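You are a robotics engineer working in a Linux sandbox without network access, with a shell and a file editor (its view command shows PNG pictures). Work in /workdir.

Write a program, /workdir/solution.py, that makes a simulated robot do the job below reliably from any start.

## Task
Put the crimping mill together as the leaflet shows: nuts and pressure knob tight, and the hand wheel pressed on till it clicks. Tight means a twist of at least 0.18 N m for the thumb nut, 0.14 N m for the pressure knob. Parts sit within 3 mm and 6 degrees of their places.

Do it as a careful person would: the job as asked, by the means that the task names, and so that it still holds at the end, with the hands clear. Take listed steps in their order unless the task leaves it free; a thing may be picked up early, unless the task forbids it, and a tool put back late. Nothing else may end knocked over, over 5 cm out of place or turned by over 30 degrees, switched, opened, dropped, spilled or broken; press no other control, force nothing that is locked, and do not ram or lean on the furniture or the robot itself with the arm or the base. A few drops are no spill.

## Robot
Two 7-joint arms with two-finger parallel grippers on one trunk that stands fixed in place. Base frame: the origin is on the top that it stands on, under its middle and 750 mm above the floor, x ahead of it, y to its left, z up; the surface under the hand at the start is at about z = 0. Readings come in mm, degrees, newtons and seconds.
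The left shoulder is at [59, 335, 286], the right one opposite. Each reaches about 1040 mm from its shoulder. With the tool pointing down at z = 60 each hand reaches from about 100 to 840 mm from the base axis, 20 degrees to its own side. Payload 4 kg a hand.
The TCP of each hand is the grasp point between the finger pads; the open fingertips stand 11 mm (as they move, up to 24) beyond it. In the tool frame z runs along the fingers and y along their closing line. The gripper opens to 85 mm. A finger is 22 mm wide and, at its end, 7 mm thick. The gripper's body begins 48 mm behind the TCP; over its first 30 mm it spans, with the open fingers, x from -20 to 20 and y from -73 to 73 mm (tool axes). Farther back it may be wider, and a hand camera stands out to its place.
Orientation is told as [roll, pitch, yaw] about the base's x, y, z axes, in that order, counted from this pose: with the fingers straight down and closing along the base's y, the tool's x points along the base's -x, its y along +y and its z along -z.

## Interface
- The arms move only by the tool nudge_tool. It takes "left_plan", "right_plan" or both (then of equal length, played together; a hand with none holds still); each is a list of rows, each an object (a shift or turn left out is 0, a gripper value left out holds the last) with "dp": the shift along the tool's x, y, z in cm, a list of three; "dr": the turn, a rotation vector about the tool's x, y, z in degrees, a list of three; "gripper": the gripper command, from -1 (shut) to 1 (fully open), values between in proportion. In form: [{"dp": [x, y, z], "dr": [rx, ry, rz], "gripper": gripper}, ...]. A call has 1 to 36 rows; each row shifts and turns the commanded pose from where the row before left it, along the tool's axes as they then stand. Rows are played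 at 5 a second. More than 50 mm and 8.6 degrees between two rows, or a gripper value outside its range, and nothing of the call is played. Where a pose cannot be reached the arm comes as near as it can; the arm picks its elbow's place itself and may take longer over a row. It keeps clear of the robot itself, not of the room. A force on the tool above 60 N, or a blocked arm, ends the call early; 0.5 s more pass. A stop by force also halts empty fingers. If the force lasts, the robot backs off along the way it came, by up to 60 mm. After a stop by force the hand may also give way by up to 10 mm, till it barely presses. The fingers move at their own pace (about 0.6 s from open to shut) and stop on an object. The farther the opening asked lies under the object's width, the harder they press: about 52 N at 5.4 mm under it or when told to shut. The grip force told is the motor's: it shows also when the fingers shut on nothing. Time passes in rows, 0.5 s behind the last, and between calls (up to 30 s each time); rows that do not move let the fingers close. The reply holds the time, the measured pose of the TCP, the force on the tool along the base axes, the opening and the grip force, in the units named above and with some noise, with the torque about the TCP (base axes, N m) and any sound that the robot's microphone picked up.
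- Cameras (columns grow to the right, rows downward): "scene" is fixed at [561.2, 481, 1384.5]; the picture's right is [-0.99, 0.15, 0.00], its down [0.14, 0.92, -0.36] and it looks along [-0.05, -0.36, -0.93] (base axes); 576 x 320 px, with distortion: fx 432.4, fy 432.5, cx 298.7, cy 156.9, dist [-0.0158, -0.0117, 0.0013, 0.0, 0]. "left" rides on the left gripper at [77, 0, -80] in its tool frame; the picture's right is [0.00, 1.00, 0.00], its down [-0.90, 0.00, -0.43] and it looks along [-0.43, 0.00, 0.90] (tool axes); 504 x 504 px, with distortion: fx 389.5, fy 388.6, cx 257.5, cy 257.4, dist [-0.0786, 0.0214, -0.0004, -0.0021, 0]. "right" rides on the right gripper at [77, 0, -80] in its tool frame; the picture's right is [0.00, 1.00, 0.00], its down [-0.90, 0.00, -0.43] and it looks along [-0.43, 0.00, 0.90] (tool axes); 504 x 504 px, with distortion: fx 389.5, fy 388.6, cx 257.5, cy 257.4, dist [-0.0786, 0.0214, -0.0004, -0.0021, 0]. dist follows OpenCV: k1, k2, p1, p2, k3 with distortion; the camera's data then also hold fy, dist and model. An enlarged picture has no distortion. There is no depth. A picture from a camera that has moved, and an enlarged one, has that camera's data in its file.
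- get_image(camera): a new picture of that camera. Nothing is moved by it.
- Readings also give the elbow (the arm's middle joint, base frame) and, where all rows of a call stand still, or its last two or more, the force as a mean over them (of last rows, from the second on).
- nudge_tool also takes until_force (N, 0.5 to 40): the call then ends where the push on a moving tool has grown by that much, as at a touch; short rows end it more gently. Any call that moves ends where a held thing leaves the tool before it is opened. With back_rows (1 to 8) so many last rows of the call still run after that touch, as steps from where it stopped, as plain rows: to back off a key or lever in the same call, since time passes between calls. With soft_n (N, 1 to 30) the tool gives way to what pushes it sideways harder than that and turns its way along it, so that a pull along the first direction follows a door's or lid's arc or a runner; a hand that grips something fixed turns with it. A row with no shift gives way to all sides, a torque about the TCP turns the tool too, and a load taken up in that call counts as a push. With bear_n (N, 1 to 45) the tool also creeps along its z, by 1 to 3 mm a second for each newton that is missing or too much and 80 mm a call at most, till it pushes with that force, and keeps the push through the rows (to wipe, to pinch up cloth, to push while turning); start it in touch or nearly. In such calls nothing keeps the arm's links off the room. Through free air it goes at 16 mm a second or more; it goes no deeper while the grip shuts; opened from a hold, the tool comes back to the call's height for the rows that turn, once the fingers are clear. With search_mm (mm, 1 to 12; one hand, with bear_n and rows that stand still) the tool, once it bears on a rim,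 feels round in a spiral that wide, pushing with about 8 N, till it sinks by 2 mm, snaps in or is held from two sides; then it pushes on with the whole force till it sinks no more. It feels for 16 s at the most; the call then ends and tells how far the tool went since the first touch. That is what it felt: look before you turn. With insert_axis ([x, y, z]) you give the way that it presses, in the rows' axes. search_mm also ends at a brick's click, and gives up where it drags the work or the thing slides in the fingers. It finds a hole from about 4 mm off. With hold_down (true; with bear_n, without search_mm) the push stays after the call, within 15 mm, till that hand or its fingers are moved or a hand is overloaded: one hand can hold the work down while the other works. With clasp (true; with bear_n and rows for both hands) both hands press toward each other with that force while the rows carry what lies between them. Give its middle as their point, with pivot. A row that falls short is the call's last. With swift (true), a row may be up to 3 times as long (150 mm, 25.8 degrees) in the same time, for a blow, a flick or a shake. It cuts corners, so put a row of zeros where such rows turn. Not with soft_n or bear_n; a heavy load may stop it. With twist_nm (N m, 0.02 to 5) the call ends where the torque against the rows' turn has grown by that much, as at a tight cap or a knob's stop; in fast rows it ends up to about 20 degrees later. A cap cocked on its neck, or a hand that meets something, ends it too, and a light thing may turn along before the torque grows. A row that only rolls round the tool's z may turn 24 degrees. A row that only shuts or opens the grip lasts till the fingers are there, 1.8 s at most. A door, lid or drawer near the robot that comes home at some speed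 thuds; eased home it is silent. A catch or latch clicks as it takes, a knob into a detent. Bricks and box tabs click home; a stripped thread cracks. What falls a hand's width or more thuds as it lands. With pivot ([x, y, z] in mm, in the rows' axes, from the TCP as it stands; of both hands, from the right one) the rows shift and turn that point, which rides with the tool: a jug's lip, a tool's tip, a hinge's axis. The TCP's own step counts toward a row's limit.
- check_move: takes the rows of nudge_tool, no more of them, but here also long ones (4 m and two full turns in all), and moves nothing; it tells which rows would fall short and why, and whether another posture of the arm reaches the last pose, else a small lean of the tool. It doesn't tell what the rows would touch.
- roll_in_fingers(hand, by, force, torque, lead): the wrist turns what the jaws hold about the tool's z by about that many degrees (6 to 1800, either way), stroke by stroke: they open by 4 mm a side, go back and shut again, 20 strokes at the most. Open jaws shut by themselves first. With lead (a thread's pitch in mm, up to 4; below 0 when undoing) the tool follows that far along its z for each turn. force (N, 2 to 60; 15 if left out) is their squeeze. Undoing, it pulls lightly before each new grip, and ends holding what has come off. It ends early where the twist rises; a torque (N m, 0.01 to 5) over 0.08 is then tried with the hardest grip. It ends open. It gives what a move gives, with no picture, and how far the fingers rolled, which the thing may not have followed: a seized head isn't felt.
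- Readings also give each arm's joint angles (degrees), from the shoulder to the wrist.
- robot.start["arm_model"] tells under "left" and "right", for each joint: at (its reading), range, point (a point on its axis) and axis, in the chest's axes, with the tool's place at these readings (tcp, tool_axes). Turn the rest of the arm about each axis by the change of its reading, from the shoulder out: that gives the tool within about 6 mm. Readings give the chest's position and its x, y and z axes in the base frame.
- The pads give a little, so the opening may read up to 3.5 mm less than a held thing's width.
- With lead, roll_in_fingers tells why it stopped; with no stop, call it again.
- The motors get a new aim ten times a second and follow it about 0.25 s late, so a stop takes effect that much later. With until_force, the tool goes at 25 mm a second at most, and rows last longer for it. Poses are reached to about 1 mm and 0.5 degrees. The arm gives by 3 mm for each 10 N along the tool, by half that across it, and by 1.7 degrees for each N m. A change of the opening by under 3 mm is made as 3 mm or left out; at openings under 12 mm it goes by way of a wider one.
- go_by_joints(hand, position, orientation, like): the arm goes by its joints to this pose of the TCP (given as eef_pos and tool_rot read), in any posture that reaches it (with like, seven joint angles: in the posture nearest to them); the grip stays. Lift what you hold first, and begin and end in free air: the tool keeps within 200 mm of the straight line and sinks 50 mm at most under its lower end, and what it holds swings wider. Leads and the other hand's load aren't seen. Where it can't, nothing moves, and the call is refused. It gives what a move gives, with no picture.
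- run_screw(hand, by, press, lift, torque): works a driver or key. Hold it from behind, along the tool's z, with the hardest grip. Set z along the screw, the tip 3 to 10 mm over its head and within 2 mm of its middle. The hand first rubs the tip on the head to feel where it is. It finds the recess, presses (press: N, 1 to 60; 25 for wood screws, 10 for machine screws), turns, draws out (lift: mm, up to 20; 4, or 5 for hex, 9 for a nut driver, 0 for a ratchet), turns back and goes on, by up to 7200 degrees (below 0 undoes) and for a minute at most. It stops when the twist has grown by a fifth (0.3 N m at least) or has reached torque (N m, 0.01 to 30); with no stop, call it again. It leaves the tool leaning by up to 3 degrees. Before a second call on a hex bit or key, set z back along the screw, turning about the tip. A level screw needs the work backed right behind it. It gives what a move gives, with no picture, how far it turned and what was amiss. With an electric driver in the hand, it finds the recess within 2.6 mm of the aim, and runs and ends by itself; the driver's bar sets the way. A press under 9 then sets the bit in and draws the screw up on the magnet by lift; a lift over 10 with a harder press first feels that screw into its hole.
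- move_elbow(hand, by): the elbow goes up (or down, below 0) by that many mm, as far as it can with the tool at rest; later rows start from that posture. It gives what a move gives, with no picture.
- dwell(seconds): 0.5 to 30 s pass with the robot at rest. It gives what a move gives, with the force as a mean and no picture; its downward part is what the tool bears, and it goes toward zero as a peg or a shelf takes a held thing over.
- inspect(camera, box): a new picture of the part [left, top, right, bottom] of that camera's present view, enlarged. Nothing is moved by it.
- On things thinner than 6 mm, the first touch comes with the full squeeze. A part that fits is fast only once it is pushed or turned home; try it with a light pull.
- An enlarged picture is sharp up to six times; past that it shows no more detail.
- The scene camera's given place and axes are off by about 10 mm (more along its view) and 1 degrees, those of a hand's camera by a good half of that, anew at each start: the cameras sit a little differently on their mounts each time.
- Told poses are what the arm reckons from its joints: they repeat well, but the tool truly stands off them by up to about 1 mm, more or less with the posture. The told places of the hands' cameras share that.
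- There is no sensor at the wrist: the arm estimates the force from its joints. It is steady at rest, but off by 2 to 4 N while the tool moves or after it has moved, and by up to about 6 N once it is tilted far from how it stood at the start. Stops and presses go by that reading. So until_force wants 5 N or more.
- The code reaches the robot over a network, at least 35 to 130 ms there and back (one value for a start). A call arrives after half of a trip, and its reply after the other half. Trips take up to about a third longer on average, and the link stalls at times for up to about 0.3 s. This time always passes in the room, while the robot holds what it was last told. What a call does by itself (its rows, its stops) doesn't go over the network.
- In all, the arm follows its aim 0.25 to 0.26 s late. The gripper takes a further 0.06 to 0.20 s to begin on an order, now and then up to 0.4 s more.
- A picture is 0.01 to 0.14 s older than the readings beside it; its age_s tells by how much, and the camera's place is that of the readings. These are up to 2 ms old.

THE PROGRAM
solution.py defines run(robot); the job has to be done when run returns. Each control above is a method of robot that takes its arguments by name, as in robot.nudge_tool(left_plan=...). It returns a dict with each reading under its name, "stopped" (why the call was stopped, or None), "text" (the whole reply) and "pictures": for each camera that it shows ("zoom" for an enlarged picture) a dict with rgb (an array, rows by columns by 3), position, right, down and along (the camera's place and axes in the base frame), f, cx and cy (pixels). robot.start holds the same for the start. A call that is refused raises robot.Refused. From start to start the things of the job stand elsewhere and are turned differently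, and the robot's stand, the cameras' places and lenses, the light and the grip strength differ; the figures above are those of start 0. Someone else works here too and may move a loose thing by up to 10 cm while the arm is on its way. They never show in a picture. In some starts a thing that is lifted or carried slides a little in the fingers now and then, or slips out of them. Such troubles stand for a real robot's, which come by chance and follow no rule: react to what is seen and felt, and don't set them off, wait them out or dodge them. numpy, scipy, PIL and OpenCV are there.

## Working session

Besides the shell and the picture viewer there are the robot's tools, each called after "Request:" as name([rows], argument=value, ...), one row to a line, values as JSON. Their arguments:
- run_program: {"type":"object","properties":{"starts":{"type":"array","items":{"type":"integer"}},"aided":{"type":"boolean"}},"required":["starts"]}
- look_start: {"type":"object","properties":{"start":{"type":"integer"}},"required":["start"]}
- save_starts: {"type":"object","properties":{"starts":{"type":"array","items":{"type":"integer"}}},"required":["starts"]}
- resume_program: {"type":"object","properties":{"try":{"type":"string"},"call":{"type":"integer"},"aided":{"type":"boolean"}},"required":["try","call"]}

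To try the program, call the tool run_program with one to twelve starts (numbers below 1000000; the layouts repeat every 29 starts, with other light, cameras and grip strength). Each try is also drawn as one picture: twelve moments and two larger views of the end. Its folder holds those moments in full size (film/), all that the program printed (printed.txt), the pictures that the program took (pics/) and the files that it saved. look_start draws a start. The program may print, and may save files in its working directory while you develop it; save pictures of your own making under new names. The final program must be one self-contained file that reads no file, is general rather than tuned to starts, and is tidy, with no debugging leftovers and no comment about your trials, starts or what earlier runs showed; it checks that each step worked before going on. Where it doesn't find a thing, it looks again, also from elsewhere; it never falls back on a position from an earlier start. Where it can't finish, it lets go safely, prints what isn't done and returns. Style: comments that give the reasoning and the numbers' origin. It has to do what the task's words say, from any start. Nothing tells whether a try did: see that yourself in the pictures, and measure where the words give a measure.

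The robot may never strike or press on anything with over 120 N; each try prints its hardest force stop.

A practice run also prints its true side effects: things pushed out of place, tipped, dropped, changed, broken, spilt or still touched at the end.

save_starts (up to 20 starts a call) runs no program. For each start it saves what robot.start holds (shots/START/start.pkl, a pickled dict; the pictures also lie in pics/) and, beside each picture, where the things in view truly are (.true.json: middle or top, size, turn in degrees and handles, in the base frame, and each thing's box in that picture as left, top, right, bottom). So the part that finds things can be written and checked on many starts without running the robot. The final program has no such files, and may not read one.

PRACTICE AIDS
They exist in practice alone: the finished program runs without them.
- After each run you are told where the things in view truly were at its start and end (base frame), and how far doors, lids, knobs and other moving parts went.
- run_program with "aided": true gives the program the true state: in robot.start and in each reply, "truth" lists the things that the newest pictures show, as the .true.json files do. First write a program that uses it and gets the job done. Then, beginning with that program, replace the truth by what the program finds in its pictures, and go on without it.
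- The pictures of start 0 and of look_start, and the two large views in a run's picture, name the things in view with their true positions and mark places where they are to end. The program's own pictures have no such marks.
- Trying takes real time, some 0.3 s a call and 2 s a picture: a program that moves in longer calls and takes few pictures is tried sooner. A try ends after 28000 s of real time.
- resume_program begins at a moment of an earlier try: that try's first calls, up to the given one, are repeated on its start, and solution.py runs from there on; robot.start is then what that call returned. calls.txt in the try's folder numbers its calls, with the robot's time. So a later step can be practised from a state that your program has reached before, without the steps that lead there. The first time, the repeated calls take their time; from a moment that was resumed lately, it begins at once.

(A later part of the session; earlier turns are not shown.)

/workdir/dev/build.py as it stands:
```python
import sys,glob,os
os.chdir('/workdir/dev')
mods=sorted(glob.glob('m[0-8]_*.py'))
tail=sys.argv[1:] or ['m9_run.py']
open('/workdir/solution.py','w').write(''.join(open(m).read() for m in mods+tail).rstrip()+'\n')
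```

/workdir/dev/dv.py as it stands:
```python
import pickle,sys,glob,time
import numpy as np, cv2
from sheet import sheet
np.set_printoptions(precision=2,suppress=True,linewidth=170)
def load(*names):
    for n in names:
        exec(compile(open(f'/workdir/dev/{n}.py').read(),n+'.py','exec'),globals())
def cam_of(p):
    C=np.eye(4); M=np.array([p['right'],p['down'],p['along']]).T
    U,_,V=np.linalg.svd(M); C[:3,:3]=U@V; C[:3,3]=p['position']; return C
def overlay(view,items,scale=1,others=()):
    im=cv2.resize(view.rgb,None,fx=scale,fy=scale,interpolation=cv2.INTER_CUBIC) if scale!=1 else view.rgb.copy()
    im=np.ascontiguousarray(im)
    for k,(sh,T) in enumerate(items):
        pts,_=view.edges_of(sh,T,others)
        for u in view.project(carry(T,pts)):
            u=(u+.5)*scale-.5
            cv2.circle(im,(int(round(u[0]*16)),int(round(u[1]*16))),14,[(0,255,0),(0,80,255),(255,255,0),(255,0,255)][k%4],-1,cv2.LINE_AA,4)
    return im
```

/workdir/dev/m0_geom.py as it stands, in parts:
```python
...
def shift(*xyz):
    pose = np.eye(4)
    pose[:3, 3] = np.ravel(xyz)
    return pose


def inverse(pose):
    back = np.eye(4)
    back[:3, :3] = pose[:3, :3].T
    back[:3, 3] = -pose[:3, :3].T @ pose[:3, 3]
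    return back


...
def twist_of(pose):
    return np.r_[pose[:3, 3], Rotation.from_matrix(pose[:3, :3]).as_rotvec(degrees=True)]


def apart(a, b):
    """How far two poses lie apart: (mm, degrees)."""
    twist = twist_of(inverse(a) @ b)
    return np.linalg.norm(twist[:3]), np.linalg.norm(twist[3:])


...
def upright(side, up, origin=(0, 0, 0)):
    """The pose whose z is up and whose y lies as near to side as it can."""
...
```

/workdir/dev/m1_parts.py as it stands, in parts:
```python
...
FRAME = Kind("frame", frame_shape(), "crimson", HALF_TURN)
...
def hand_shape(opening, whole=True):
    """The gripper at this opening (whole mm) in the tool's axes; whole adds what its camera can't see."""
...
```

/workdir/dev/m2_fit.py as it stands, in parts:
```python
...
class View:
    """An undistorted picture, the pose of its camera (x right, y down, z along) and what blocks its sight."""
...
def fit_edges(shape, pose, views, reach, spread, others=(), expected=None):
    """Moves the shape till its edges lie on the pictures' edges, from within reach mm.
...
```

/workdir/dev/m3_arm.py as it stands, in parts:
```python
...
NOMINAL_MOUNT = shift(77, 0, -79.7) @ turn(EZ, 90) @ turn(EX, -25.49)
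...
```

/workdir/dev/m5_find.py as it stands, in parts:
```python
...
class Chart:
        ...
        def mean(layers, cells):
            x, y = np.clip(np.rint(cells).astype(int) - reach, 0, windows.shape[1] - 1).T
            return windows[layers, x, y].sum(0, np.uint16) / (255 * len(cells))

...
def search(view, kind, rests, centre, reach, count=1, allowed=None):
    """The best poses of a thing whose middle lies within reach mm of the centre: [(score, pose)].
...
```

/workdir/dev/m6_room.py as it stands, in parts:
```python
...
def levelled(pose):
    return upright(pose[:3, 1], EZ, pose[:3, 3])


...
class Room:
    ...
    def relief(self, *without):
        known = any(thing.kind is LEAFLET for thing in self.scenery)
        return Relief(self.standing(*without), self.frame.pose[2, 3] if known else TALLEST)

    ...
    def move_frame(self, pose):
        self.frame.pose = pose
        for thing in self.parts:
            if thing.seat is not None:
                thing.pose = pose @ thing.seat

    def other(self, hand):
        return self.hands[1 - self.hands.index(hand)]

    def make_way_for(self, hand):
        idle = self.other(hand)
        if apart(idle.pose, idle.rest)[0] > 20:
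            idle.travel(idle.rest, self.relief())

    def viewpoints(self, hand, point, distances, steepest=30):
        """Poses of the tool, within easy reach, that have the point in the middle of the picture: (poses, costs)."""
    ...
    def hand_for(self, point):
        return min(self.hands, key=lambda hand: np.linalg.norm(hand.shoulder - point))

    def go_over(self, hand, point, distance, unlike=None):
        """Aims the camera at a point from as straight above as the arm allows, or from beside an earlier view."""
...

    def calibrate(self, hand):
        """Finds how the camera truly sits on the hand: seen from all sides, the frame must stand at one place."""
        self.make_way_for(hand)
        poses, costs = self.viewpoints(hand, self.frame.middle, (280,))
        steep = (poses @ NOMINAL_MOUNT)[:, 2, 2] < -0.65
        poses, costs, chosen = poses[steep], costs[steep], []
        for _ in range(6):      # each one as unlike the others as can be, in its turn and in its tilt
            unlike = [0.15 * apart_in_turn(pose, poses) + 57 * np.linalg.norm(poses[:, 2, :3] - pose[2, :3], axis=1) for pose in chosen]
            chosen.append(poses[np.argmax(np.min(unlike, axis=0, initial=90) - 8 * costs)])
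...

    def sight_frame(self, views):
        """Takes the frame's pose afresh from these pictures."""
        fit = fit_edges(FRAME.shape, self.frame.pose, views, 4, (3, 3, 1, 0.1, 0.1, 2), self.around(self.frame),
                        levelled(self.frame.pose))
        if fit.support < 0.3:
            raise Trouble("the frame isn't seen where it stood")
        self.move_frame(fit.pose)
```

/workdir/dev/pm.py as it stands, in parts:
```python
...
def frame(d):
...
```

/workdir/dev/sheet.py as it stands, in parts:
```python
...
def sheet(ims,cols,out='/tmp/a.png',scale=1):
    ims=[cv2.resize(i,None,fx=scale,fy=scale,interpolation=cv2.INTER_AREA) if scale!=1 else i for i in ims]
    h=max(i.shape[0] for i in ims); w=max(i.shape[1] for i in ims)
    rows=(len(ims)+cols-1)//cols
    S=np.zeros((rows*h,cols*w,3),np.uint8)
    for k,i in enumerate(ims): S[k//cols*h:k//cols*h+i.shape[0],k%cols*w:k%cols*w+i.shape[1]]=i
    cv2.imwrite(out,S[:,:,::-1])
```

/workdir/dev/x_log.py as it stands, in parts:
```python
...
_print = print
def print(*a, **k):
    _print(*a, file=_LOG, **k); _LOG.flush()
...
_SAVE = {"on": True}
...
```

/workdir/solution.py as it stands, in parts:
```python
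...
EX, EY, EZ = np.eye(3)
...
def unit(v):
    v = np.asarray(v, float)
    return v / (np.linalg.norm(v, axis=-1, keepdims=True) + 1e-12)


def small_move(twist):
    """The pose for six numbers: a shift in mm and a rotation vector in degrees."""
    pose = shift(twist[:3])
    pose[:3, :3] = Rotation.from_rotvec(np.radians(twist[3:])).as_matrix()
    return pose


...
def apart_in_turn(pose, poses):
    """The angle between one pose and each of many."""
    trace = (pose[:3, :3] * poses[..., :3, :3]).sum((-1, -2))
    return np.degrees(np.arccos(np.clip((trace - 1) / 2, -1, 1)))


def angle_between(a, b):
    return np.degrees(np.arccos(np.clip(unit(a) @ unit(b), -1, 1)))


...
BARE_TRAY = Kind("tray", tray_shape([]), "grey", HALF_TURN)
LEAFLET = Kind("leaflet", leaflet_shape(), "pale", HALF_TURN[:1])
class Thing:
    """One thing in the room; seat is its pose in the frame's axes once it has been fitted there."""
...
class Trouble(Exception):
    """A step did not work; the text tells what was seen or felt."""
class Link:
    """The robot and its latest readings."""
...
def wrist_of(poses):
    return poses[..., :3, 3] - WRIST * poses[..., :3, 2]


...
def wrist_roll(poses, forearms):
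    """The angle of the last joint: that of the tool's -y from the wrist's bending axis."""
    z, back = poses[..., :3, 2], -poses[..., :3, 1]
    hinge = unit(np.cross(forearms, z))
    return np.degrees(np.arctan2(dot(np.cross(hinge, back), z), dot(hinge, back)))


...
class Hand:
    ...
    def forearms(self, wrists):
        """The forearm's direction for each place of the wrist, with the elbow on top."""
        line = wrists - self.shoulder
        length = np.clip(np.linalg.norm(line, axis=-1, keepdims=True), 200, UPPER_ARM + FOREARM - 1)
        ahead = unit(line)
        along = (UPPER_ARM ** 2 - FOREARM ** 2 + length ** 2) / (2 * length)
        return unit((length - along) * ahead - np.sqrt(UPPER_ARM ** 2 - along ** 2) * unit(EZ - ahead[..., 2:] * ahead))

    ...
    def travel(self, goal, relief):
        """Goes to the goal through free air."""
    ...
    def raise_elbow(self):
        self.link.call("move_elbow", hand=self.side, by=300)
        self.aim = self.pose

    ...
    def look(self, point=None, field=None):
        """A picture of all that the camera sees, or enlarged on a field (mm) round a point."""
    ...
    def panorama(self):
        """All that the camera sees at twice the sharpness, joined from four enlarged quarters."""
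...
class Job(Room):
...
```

```bash
cd /workdir/runs; ls 025_start29 025_start29/pics | head -70; cat 025_start29/log.txt | cut -c1-220; cat ../dev/sheet.py
```

```text
025_start29:
calls.txt
film
film.png
log.txt
pics
printed.txt
solution.py
survey.pkl

025_start29/pics:
000_left.json
000_left.png
000_right.json
000_right.png
000_scene.json
000_scene.png
009_scene.json
009_scene.png
012_zoom.json
012_zoom.png
013_zoom.json
013_zoom.png
014_zoom.json
014_zoom.png
015_zoom.json
015_zoom.png
017_zoom.json
017_zoom.png
018_zoom.json
018_zoom.png
019_zoom.json
019_zoom.png
020_zoom.json
020_zoom.png
024_zoom.json
024_zoom.png
025_zoom.json
025_zoom.png
026_zoom.json
026_zoom.png
027_zoom.json
027_zoom.png
030_zoom.json
030_zoom.png
031_zoom.json
031_zoom.png
032_zoom.json
032_zoom.png
033_zoom.json
033_zoom.png
035_zoom.json
035_zoom.png
036_zoom.json
036_zoom.png
037_zoom.json
037_zoom.png
038_zoom.json
038_zoom.png
041_zoom.json
041_zoom.png
043_zoom.json
043_zoom.png
046_zoom.json
046_zoom.png
049_zoom.json
049_zoom.png
051_zoom.json
051_zoom.png
054_zoom.json
   #1 t=7.9 real=6.4 nudge_ l n=36  p=[286.7, 536.8, 336.4] r=[0.2, -0.1, -153.0] F=[0.0, -0.2, -0.9] M=[0.05, -0.16, 0.09] w=85.2 g=0.1  
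   #2 t=9.4 real=1.6 nudge_ l n=5  p=[270.2, 580.0, 345.6] r=[0.0, -0.1, -130.0] F=[-0.7, 0.3, -0.3] M=[0.06, -0.26, 0.12] w=85.2 g=0.0  
   #3 t=10.3 real=0.7 move_e l n=0 {'by': 300} p=[270.3, 579.7, 345.8] r=[0.0, 0.0, -130.1] F=[-0.7, 0.3, -0.2] M=[0.06, -0.26, 0.12] w=85.2 g=0.1  ['left hand out of reach, approached as far as the arm can: row 1']
   #4 t=18.2 real=6.0 nudge_ r n=36  p=[294.7, -542.0, 337.6] r=[0.0, 0.0, 159.2] F=[0.4, -0.7, -0.6] M=[0.26, 0.09, -0.12] w=85.2 g=0.0  
   #5 t=20.0 real=1.6 nudge_ r n=6  p=[270.0, -580.3, 345.4] r=[-0.2, 0.0, 129.9] F=[0.2, -1.2, 0.6] M=[0.26, 0.2, -0.19] w=85.2 g=0.2  
   #6 t=20.9 real=0.7 move_e r n=0 {'by': 300} p=[270.1, -580.1, 345.5] r=[-0.1, 0.1, 129.9] F=[0.2, -1.2, 0.7] M=[0.26, 0.2, -0.19] w=85.2 g=0.0  ['right hand out of reach, approached as far as the arm can: row 1']
   #7 t=None real=0.5 get_im r n=0 {'camera': 'scene'} p=None r=None F=None M=None w=None g=None  ['taken']
   #8 t=26.0 real=4.0 nudge_ l n=17  p=[214.0, 111.3, 361.0] r=[-3.0, 29.9, -140.8] F=[0.2, 2.5, -0.9] M=[-0.29, 0.07, -0.02] w=85.2 g=0.0  
   #13 t=28.9 real=2.2 nudge_ l n=8  p=[224.3, 255.2, 303.0] r=[13.1, 7.1, -119.2] F=[-0.9, 0.6, 0.8] M=[-0.04, -0.25, 0.06] w=85.2 g=0.0  
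   #18 t=32.4 real=2.5 nudge_ l n=12  p=[269.0, 581.4, 345.3] r=[-0.2, -0.2, -130.1] F=[-0.5, 1.4, 0.0] M=[-0.22, -0.26, 0.13] w=85.2 g=0.1  
   #19 t=36.5 real=3.5 nudge_ r n=17  p=[669.6, -195.9, 309.6] r=[3.0, 29.8, 141.2] F=[0.9, -0.1, -0.5] M=[-0.01, 0.2, 0.08] w=85.2 g=0.1  
   #24 t=38.9 real=1.8 nudge_ r n=6  p=[679.0, -336.2, 302.8] r=[-13.0, 7.4, 119.1] F=[-0.5, -0.9, 0.6] M=[0.17, -0.01, 0.09] w=85.2 g=0.1  
   #29 t=42.7 real=2.7 nudge_ r n=13  p=[397.5, -59.9, 311.4] r=[3.0, 29.6, 140.8] F=[2.5, -0.5, -0.4] M=[0.15, 0.32, -0.13] w=85.2 g=0.0  
   #34 t=46.7 real=2.9 nudge_ r n=11  p=[288.3, -301.8, 478.3] r=[0.1, 15.2, 180.0] F=[0.6, -0.1, 0.3] M=[0.13, 0.21, -0.06] w=85.2 g=0.0  
   #36 t=50.8 real=3.3 nudge_ r n=16  p=[422.5, -158.7, 230.7] r=[5.8, 29.5, -78.7] F=[0.3, 0.2, 0.6] M=[-0.05, 0.02, -0.02] w=85.2 g=0.1  
   #38 t=54.4 real=2.8 nudge_ r n=14  p=[389.3, -9.1, 202.4] r=[-28.5, -9.8, -17.7] F=[1.4, 0.5, -2.0] M=[-0.1, 0.4, -0.04] w=85.2 g=0.0  
   #40 t=60.0 real=4.2 nudge_ r n=24  p=[471.0, -182.4, 216.5] r=[-28.4, 9.7, -162.6] F=[-0.8, -1.8, -0.4] M=[0.4, 0.07, 0.07] w=85.2 g=0.1  
   #42 t=64.7 real=3.8 nudge_ r n=20  p=[324.5, -70.3, 199.1] r=[26.8, -14.4, -63.4] F=[0.4, -1.3, 0.4] M=[0.22, 0.02, 0.02] w=85.2 g=0.1  
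   #44 t=68.5 real=2.7 nudge_ r n=15  p=[407.2, -31.3, 217.7] r=[27.7, 12.1, -157.0] F=[2.1, -0.1, -1.1] M=[-0.1, 0.39, -0.32] w=85.2 g=0.1  
   #46 t=72.4 real=3.0 nudge_ r n=16  p=[436.9, -152.2, 232.4] r=[-0.2, -0.1, 100.0] F=[-0.4, -1.4, -0.9] M=[0.14, 0.24, 0.05] w=85.2 g=0.1  
Traceback (most recent call last):
  File "solution.py", line 1523, in run
    for hand in job.hands[::-1]: job.calibrate(hand)
                                 ~~~~~~~~~~~~~^^^^^^
  File "solution.py", line 1253, in calibrate
    raise Trouble(f"the {hand.side} camera shows the frame in only {len(good)} pictures")
<run_path>.Trouble: the right camera shows the frame in only 2 pictures

import pickle,cv2,numpy as np,sys
def sheet(ims,cols,out='/tmp/a.png',scale=1):
    ims=[cv2.resize(i,None,fx=scale,fy=scale,interpolation=cv2.INTER_AREA) if scale!=1 else i for i in ims]
    h=max(i.shape[0] for i in ims); w=max(i.shape[1] for i in ims)
    rows=(len(ims)+cols-1)//cols
    S=np.zeros((rows*h,cols*w,3),np.uint8)
    for k,i in enumerate(ims): S[k//cols*h:k//cols*h+i.shape[0],k%cols*w:k%cols*w+i.shape[1]]=i
    cv2.imwrite(out,S[:,:,::-1])
```

```bash
cd /workdir/dev; cat > t.py <<'E'
from dv import *
ims=[cv2.imread(f)[:,:,::-1] for f in sorted(glob.glob('../runs/025_start29/pics/*zoom.png'))[-7:]]+[cv2.imread(f)[:,:,::-1] for f in sorted(glob.glob('../runs/025_start33/pics/*zoom.png'))[-5:]]
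sheet(ims,4,scale=0.7)
S=pickle.load(open('../runs/025_start29/survey.pkl','rb'))
ims=[cv2.imdecode(S['views'][k]['rgb'],1) for k in ('tray0a','tray0b','tray1a','tray1b')]
sheet(ims,2,'/tmp/b.png',scale=0.8)
print(list(S['truth'].values())[:2])
E
python3 t.py
```

```text
[{'name': 'mill frame', 'centre': [434.0, -98.0, 55.0], 'size': [150.0, 160.0, 110.0], 'yaw': 158.0, 'tilt': 0, 'foot_top_z': [0.0, 110.0]}, {'name': 'low bearing', 'centre': [667.0, -142.0, 11.0], 'size': [19.0, 28.0, 12.0], 'yaw': -153.0, 'tilt': 0, 'foot_top_z': [5.0, 17.0]}]
```

View /tmp/a.png

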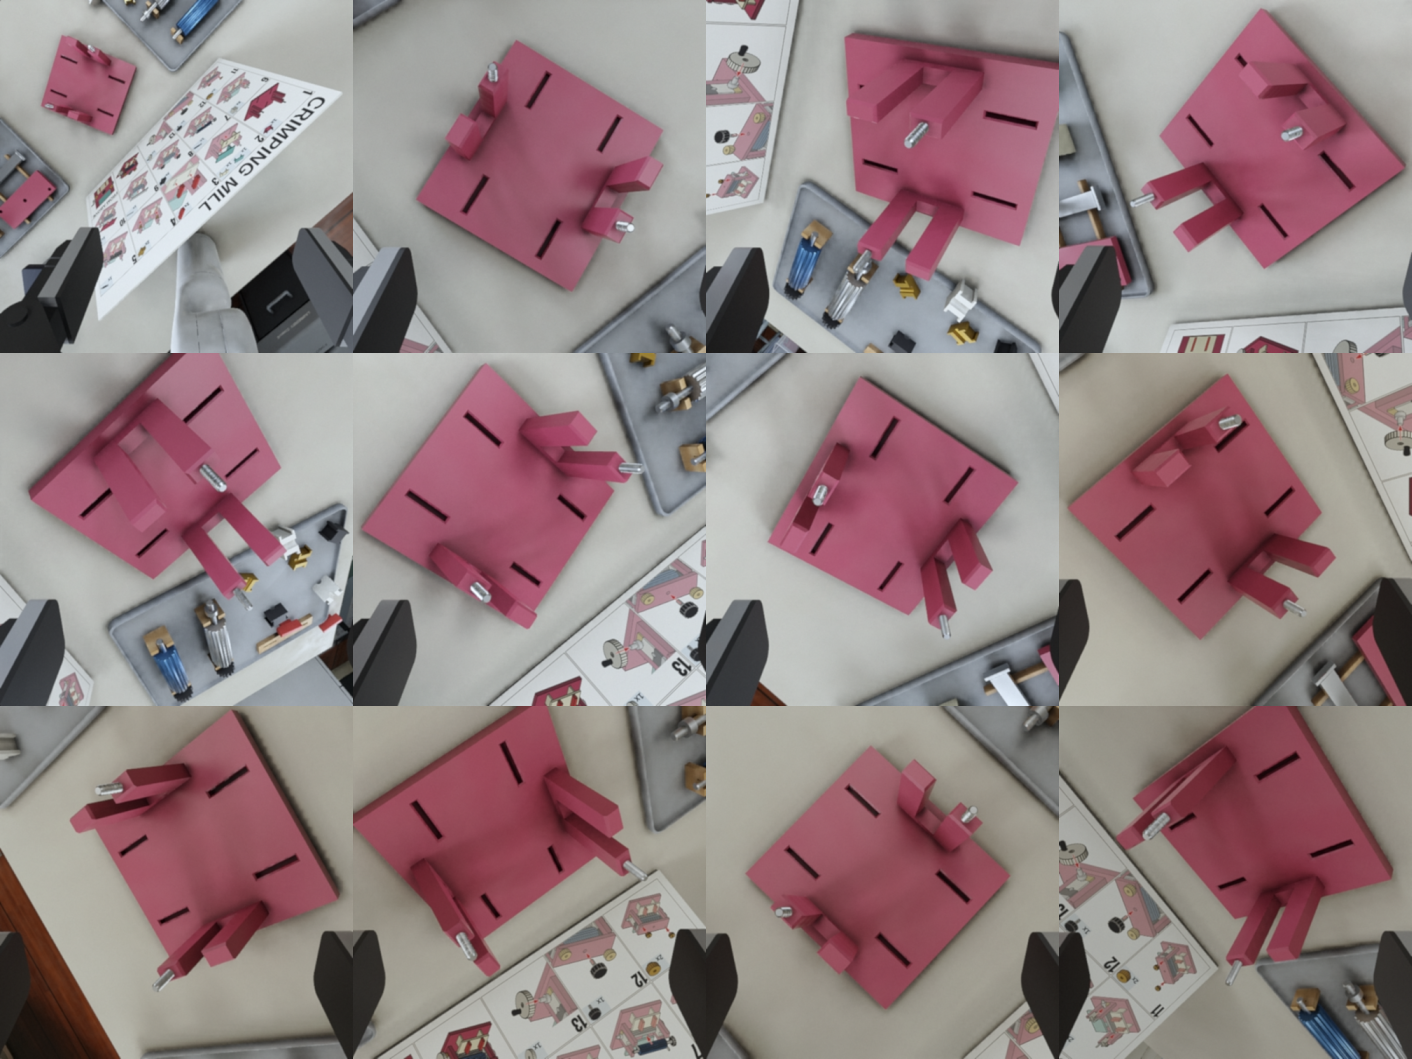

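View /tmp/b.png

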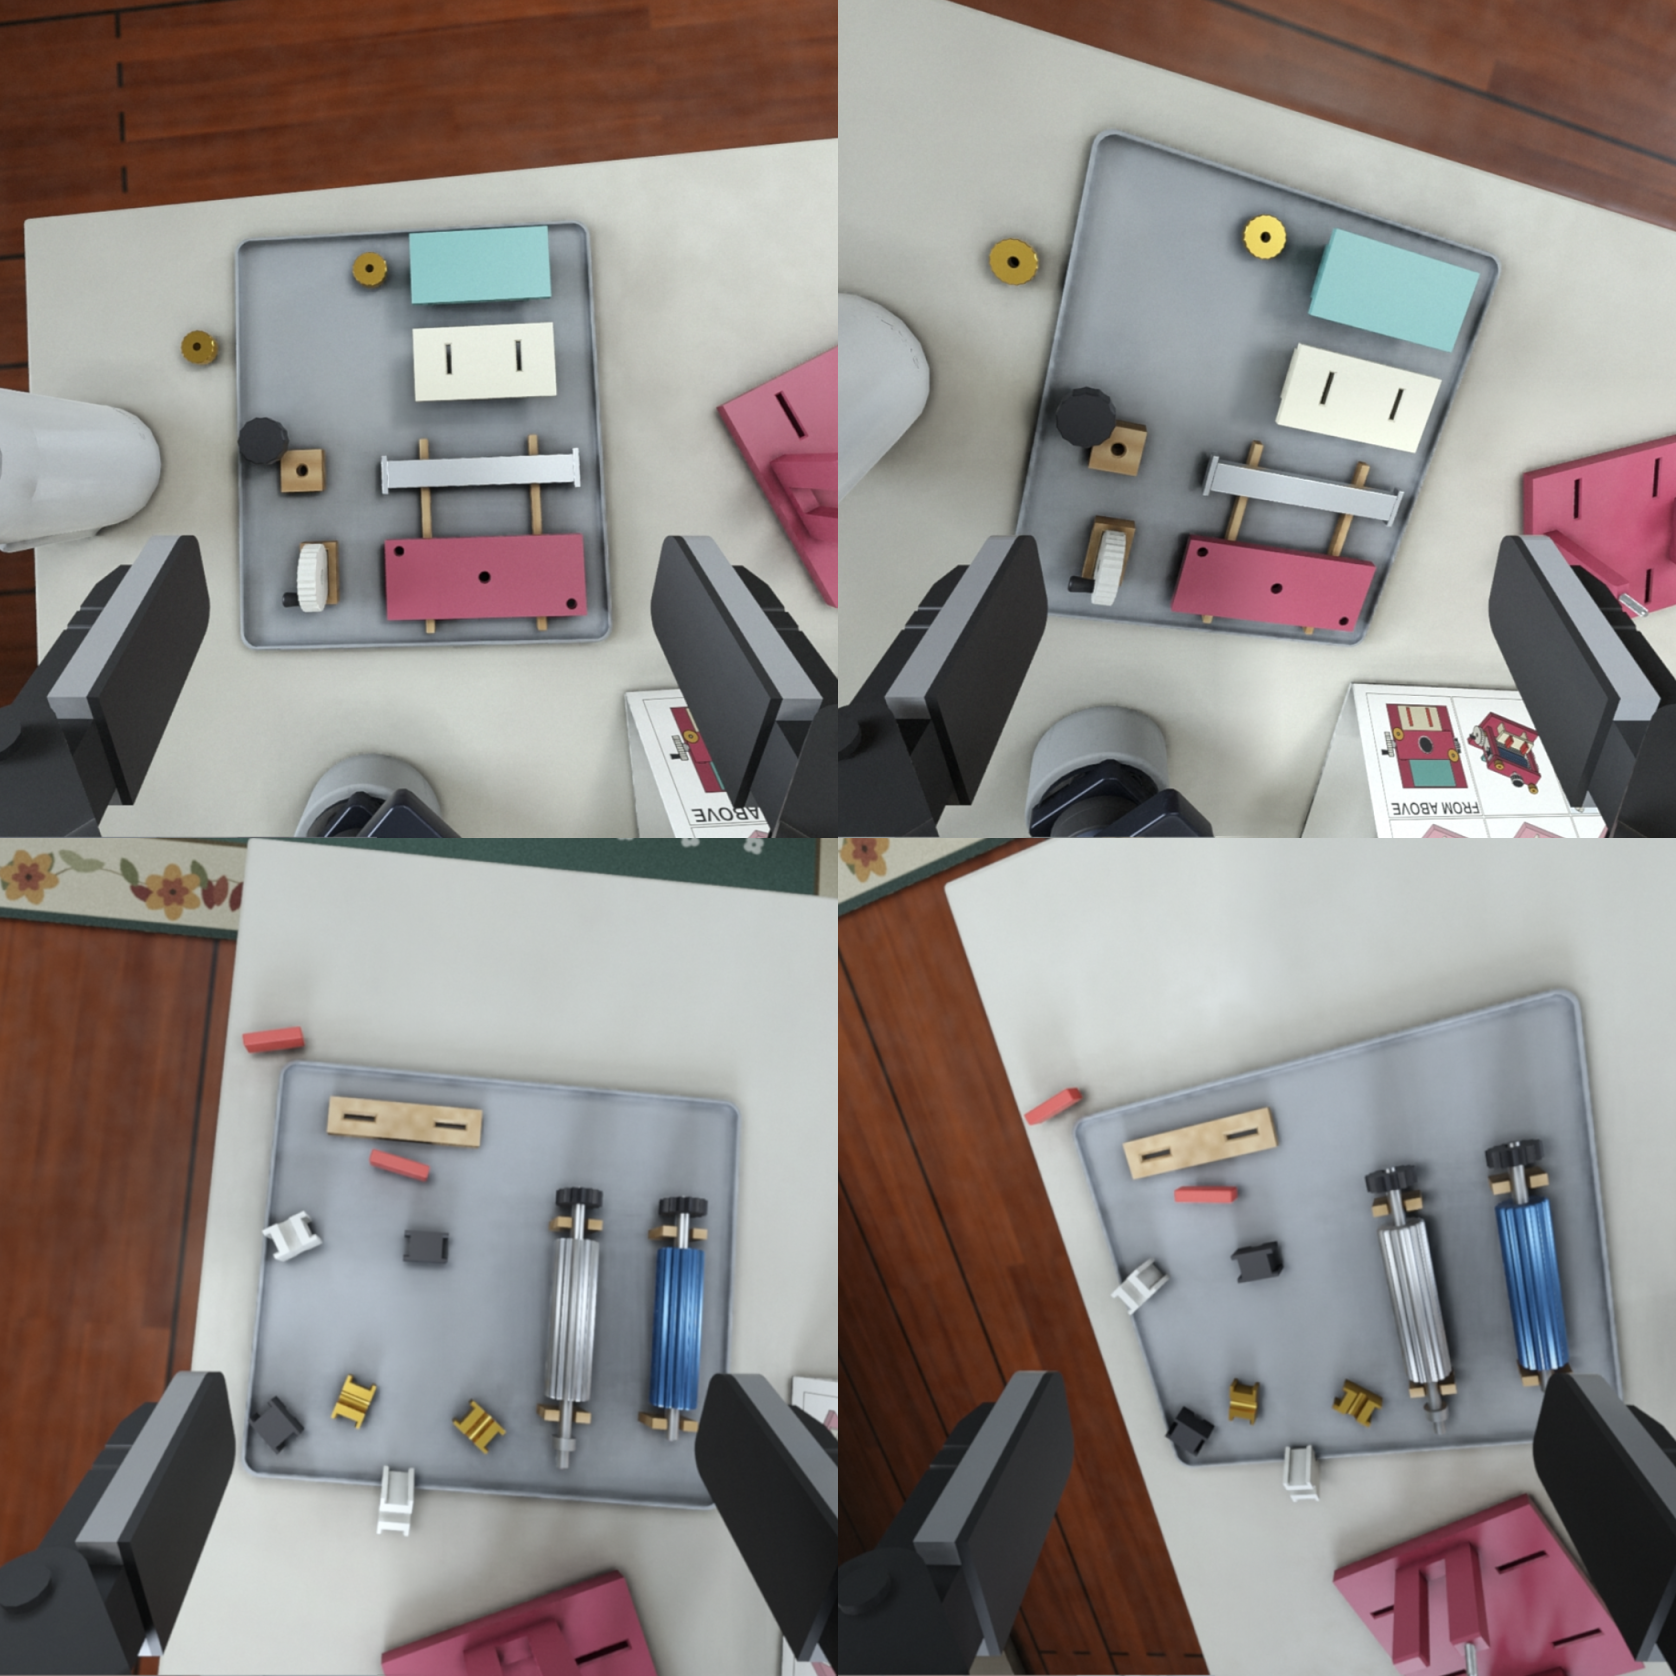

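```bash
cd /workdir/dev; cat ../runs/025_start29/pics/054_zoom.json; echo; cat > t.py <<'E'
from dv import *
import dv,json
dv.load('m0_geom','m1_parts','m2_fit','m3_arm','m4_plan','m5_find')
from dv import *
def zv(f):
    j=json.load(open(f[:-4]+'.json')); rgb=np.ascontiguousarray(cv2.imread(f)[:,:,::-1])
    told=upright(j['down'],j['along'],j['position'])
    return View(rgb,j['f'],(j['cx'],j['cy']),told,[(hand_shape(85,False),told@inverse(NOMINAL_MOUNT))])
for st in (29,33):
    S=pickle.load(open(f'../runs/025_start{st}/survey.pkl','rb'))
    d=S['views']['frame']; v=View(cv2.imdecode(d['rgb'],1),d['f'],d['c'],d['told'])
    T=[t for t in S['truth'].values() if t['name']=='mill frame'][0]; print(T)
    s,P=search(v,FRAME,[np.eye(4)],T['centre'],80)[0]
    f=fit_edges(FRAME.shape,P,[v],8,(10,10,10,2,2,10)); print(s,twist_of(P),f.support,twist_of(f.pose))
    F=levelled(f.pose)
    for fn in sorted(glob.glob(f'../runs/025_start{st}/pics/*zoom.png'))[-6:]:
        w=zv(fn); g=fit_edges(FRAME.shape,F,[w],12,(10,10,10,2,2,2))
        t=time.time()
        s,P=search(w,FRAME,[shift(0,0,F[2,3])],F[:3,3],40,1,lambda p:apart(p,F)[1]<20)[0]
        h=fit_edges(FRAME.shape,P,[w],6,(10,10,10,2,2,3))
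        print('%.2f'%g.support,twist_of(inverse(F)@g.pose),'| %.2f %.2f'%(s,h.support),twist_of(inverse(F)@h.pose),'%.1f'%(time.time()-t))
E
python3 t.py
```

```text
{"position": [448.7, 27.5, 302.7], "right": [0.2585, -0.8516, 0.4561], "down": [-0.9637, -0.1949, 0.1822], "along": [-0.0663, -0.4867, -0.8711], "f": 545.1, "cx": 251.6, "cy": 252.3, "age_s": 0.123}
{'name': 'mill frame', 'centre': [434.0, -98.0, 55.0], 'size': [150.0, 160.0, 110.0], 'yaw': 158.0, 'tilt': 0, 'foot_top_z': [0.0, 110.0]}
0.6814117647058824 [ 430.95 -107.16    0.      0.      0.    158.4 ] 0.7229527 [ 430.18 -108.74    3.43   -0.07    1.11  157.78]Traceback (most recent call last):
  File "/workdir/dev/t.py", line 15, in <module>
    F=levelled(f.pose)
      ^^^^^^^^
NameError: name 'levelled' is not defined. Did you mean: 'reversed'?
```

```bash
cd /workdir/dev; sed -i "s/'m5_find')/'m5_find','m6_room')/" t.py; python3 t.py
```

```text
{'name': 'mill frame', 'centre': [434.0, -98.0, 55.0], 'size': [150.0, 160.0, 110.0], 'yaw': 158.0, 'tilt': 0, 'foot_top_z': [0.0, 110.0]}
0.6814117647058824 [ 430.95 -107.16    0.      0.      0.    158.4 ] 0.7229527 [ 430.18 -108.74    3.43   -0.07    1.11  157.78]
0.15 [-2.34 -5.48 -5.35 -3.01  1.75 -0.1 ] | 0.58 0.80 [ -6.71 -20.71   0.21  -0.56   0.47   0.  ] 0.1
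0.15 [ 4.8  -2.82  4.54 -0.51 -0.11  0.29] | 0.56 0.81 [  4.91 -22.34  -7.75  -0.57  -0.38   0.22] 0.2
0.13 [ 0.77 -6.44 -5.45 -1.86  0.47 -1.68] | 0.57 0.41 [-12.26  -5.89  -4.34  -0.72   0.22  -1.82] 0.2
0.38 [-0.22 -3.8   3.03 -0.51 -0.26  0.61] | 0.62 0.82 [ -1.66 -23.24   1.17  -0.42   0.26   0.56] 0.2
0.23 [-4.88  0.37 -5.28 -2.79  2.    1.41] | 0.57 0.78 [-8.67 -8.15  2.84  0.36  0.66  0.32] 0.1
0.35 [ 3.98  1.32  3.47  0.8  -3.15  1.36] | 0.61 0.76 [ 7.5  -2.42 -3.49  0.64 -0.22  0.38] 0.1
{'name': 'mill frame', 'centre': [434.0, -94.0, 55.0], 'size': [150.0, 160.0, 110.0], 'yaw': 136.0, 'tilt': 0, 'foot_top_z': [0.0, 110.0]}
0.7136862745098039 [437.05 -94.     0.     0.     0.   133.2 ] 0.36296055 [437.98 -95.05  -4.83  -0.34   0.08 135.11]
0.18 [0.93 3.57 2.36 0.71 2.56 0.96] | 0.64 0.78 [ 5.44 14.5   3.33  0.96  0.13  0.91] 0.1
0.20 [  2.07   5.57 -12.02  -0.89  -0.35  -0.44] | 0.64 0.76 [-8.42  6.84  5.56 -0.01  0.87  1.49] 0.1
0.25 [-3.81  1.52 -0.46 -0.39  1.88  0.3 ] | 0.64 0.79 [-8.9   6.39  5.55 -0.08  0.91  0.62] 0.1
0.49 [-0.58 -7.28 -0.65 -2.05  0.05  1.33] | 0.63 0.36 [  2.24 -12.63   1.76  -0.43  -1.17  -1.41] 0.2
0.40 [-2.94 -4.41  8.12 -2.53  0.08  1.12] | 0.65 0.76 [-3.   -7.97  9.12 -1.    0.18  1.25] 0.1
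0.29 [ 1.41  0.83 -2.47  0.8  -0.71  0.53] | 0.60 0.81 [14.5  -1.06  0.64 -0.09 -0.83  0.5 ] 0.1
```

```bash
cd /workdir/dev
cat > t.py <<'E'
import json,glob,collections,numpy as np
Z=collections.defaultdict(collections.Counter)
for f in glob.glob('../shots/*/pics/000_*.true.json'):
    j=json.load(open(f)); 
    for t in (j['things'] if isinstance(j,dict) else j):
        Z[t['name']][(t['centre'][2],t.get('tilt'))]+=1
for k,v in Z.items(): print(k,sorted(v.items(),key=lambda e:-e[1])[:14])
E
python3 t.py
```

```text
mill frame [((55.0, 0), 93)]
low bearing [((11.0, 0), 168), ((6.0, 0), 18)]
middle bearing [((19.0, 0), 147), ((14.0, 0), 24), ((14.0, 90), 6), ((20.0, 0), 3), ((9.0, 90), 3), ((19.0, 27), 3)]
top bearing [((14.0, 0), 150), ((9.0, 0), 24), ((15.0, 31), 6), ((16.0, 0), 6)]
lower roller [((25.0, 90), 93)]
upper roller [((25.0, 90), 93)]
pressure bar [((18.0, 0), 93)]
top yoke [((18.0, 0), 87)]
feed table [((25.0, 0), 84), ((23.0, 4), 6), ((20.0, 0), 3)]
delivery table [((25.0, 0), 81), ((23.0, 4), 12)]
paper guide [((15.0, 0), 78), ((10.0, 0), 27), ((4.0, 90), 27), ((16.0, 0), 15), ((15.0, 1), 12), ((10.0, 65), 9), ((9.0, 90), 9), ((16.0, 3), 3), ((12.0, 16), 3), ((15.0, 3), 3)]
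thumb nut [((13.0, 0), 66), ((8.0, 0), 24), ((13.0, 6), 3), ((13.0, 3), 3), ((14.0, 0), 3)]
```

```bash
cd /workdir/dev; python3 - <<'E'
import re
s=open('m6_room.py').read()
a=s.index('    def calibrate(self, hand):'); b=s.index('    def sight_frame')
s=s[:a]+'''    def calibrate(self, hand, distance, count):
        """Finds how the camera truly sits on the hand: seen from all sides, the frame must stand at one place."""
        self.make_way_for(hand)
        poses, costs = self.viewpoints(hand, self.frame.middle, (distance,))
        steep = (poses @ NOMINAL_MOUNT)[:, 2, 2] < -0.65
        poses, costs, chosen = poses[steep], costs[steep], []
        if len(poses) < count:
            raise Trouble(f"the {hand.side} camera can't be brought over the frame")
        for _ in range(count):      # each one as unlike the others as can be, in its turn and in its tilt
            unlike = [0.15 * apart_in_turn(pose, poses) + 57 * np.linalg.norm(poses[:, 2, :3] - pose[2, :3], axis=1) for pose in chosen]
            chosen.append(poses[np.argmax(np.min(unlike, axis=0, initial=90) - 8 * costs)])
        views = []
        for goal in sorted(chosen, key=lambda pose: hand.outward * -wrist_roll(pose, hand.forearms(wrist_of(pose)))):
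            hand.travel(goal, self.relief())
            views.append(hand.look(self.frame.middle, 270))
        for reach in (40, 10, 5):
            known = self.frame.pose
            fits = [recognise([view], FRAME, [shift(0, 0, known[2, 3])], known[:3, 3], reach, (10, 10, 10, 2, 2, 3),
                              lambda pose: apart(pose, known)[1] < 25) for view in views]
            good = [(view, fit) for view, fit in zip(views, fits) if fit.support > max(0.4, 0.7 * max(f.support for f in fits))]
            if len(good) < 2:
                raise Trouble(f"the {hand.side} camera shows the frame in only {len(good)} pictures")
            # Beside what the picture leaves open, the arm's told pose is off by about 0.3 mm and 0.1 degrees.
            weights = [np.linalg.cholesky(np.linalg.inv(np.linalg.inv(fit.information) + np.diag([0.09] * 3 + [0.01] * 3))).T
                       for _, fit in good]
            sights = [(view.told, inverse(view.camera) @ fit.pose) for view, fit in good]

            def misses(x):
                mount, back = small_move(x[:6]), inverse(known @ small_move(x[6:]))
                each = [weight @ twist_of(back @ told @ mount @ seen) for weight, (told, seen) in zip(weights, sights)]
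                return np.concatenate([*each, x[:6] / (6, 6, 6, 0.6, 0.6, 0.6)])

            found = least_squares(misses, np.r_[twist_of(hand.mount), np.zeros(6)], loss="soft_l1", f_scale=2).x
            hand.mount = small_move(found[:6])
            self.move_frame(levelled(known @ small_move(found[6:])))
            for view in views:
                view.camera = view.told @ hand.mount
            print("calib", hand.side, np.array([f.support for f in fits]), found, np.sqrt(np.mean(misses(found) ** 2)))

'''+s[b:]
open('m6_room.py','w').write(s)
s=open('m5_find.py').read()
s=s.rstrip()+'''


def recognise(views, kind, rests, centre, reach, spread, allowed=None, others=()):
    """The best Fit of a large thing near the centre, from the three likeliest poses in the first view."""
    fits = [fit_edges(kind.shape, pose, views, max(3, kind.radius / 20), spread, others)
            for _, pose in search(views[0], kind, rests, centre, reach, 3, allowed)]
    best = max(fits, key=lambda fit: fit.support)
    again = fit_edges(kind.shape, best.pose, views, max(3, kind.radius / 20), spread, others)
    return max(best, again, key=lambda fit: fit.support)


'''
open('m5_find.py','w').write(s)
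E
cat > x_col.py <<'E'
def run(robot):
    out = {"views": {}, "truth": {}}
    try:
        job = Job(robot); _SAVE["on"] = False
        def keep(tag, v):
            out["views"][tag] = dict(rgb=cv2.imencode(".png", v.rgb)[1], f=v.focal, c=v.centre, camera=v.camera, told=getattr(v, "told", v.camera))
            return v
        call = Link.call
        def spy(self, control, **a):
            r = call(self, control, **a)
            T = r.get("truth", [])
            for t in (T["things"] if isinstance(T, dict) else T): out["truth"][(t["name"], *np.round(np.array(t["centre"]) / 10))] = t
            return r
        Link.call = spy
        for hand in job.hands:
            hand.travel(hand.rest, job.relief()); hand.raise_elbow()
        p = job.link.call("get_image", camera="scene")["pictures"]["scene"]
        scene = keep("scene", View(p["rgb"], p["f"], (p["cx"], p["cy"]), upright(p["down"], p["along"], p["position"])))
        flat = [np.eye(4)]
        job.frame = Thing(FRAME, search(scene, FRAME, flat, (500, 0), 400)[0][1]); c = job.frame.pose[:3, 3]
        trays = []
        for s, P in search(scene, BARE_TRAY, flat, c, 400, 30):
            if np.linalg.norm(P[:3, 3] - c) > 200 and all(np.linalg.norm(P[:3, 3] - q) > 400 for q in trays): trays.append(P[:3, 3])
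        trays = sorted(trays[:2], key=lambda q: -q[1]); out["trays"] = trays
        back = unit(np.cross(trays[1] - trays[0], EZ)); back *= -np.sign(back @ c)
        hand = job.hand_for(c)
        job.go_over(hand, c, 420); v = keep("frame", hand.look())
        f = recognise([v], FRAME, flat, c, 80, (10, 10, 10, 2, 2, 10)); job.frame.pose = levelled(f.pose)
        job.calibrate(hand, 400, 4); c = job.frame.pose[:3, 3]
        q = c + 260 * back
        job.go_over(hand, q + 100 * EZ, 480); v = keep("leaf", hand.look())
        g = recognise([v], LEAFLET, flat, c + 220 * back, 120, (10, 10, 3, 0.5, 0.5, 5), lambda P: angle_between(P[:3, 1], back) < 30)
        job.scenery.append(Thing(LEAFLET, levelled(g.pose))); out["leaflet"] = g.pose
        for hand in (hand, job.other(hand)): job.calibrate(hand, 280, 6)
        out["mounts"] = [h.mount for h in job.hands]; out["frame"] = job.frame.pose
        for n, (hand, q) in enumerate(zip(job.hands, trays)):
            job.go_over(hand, q, 420); v = keep(f"tray{n}a", hand.panorama())
            job.go_over(hand, q, 420, v); v = keep(f"tray{n}b", hand.panorama())
        _print("%.2f %.2f" % (f.support, g.support))
    except Exception:
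        print(traceback.format_exc()); _print(traceback.format_exc()[-200:])
    pickle.dump(out, open("survey.pkl", "wb"))
E
python3 build.py x_log.py x_col.py; python3 -c "import ast;ast.parse(open('/workdir/solution.py').read())"
```

```text
(no output)
```

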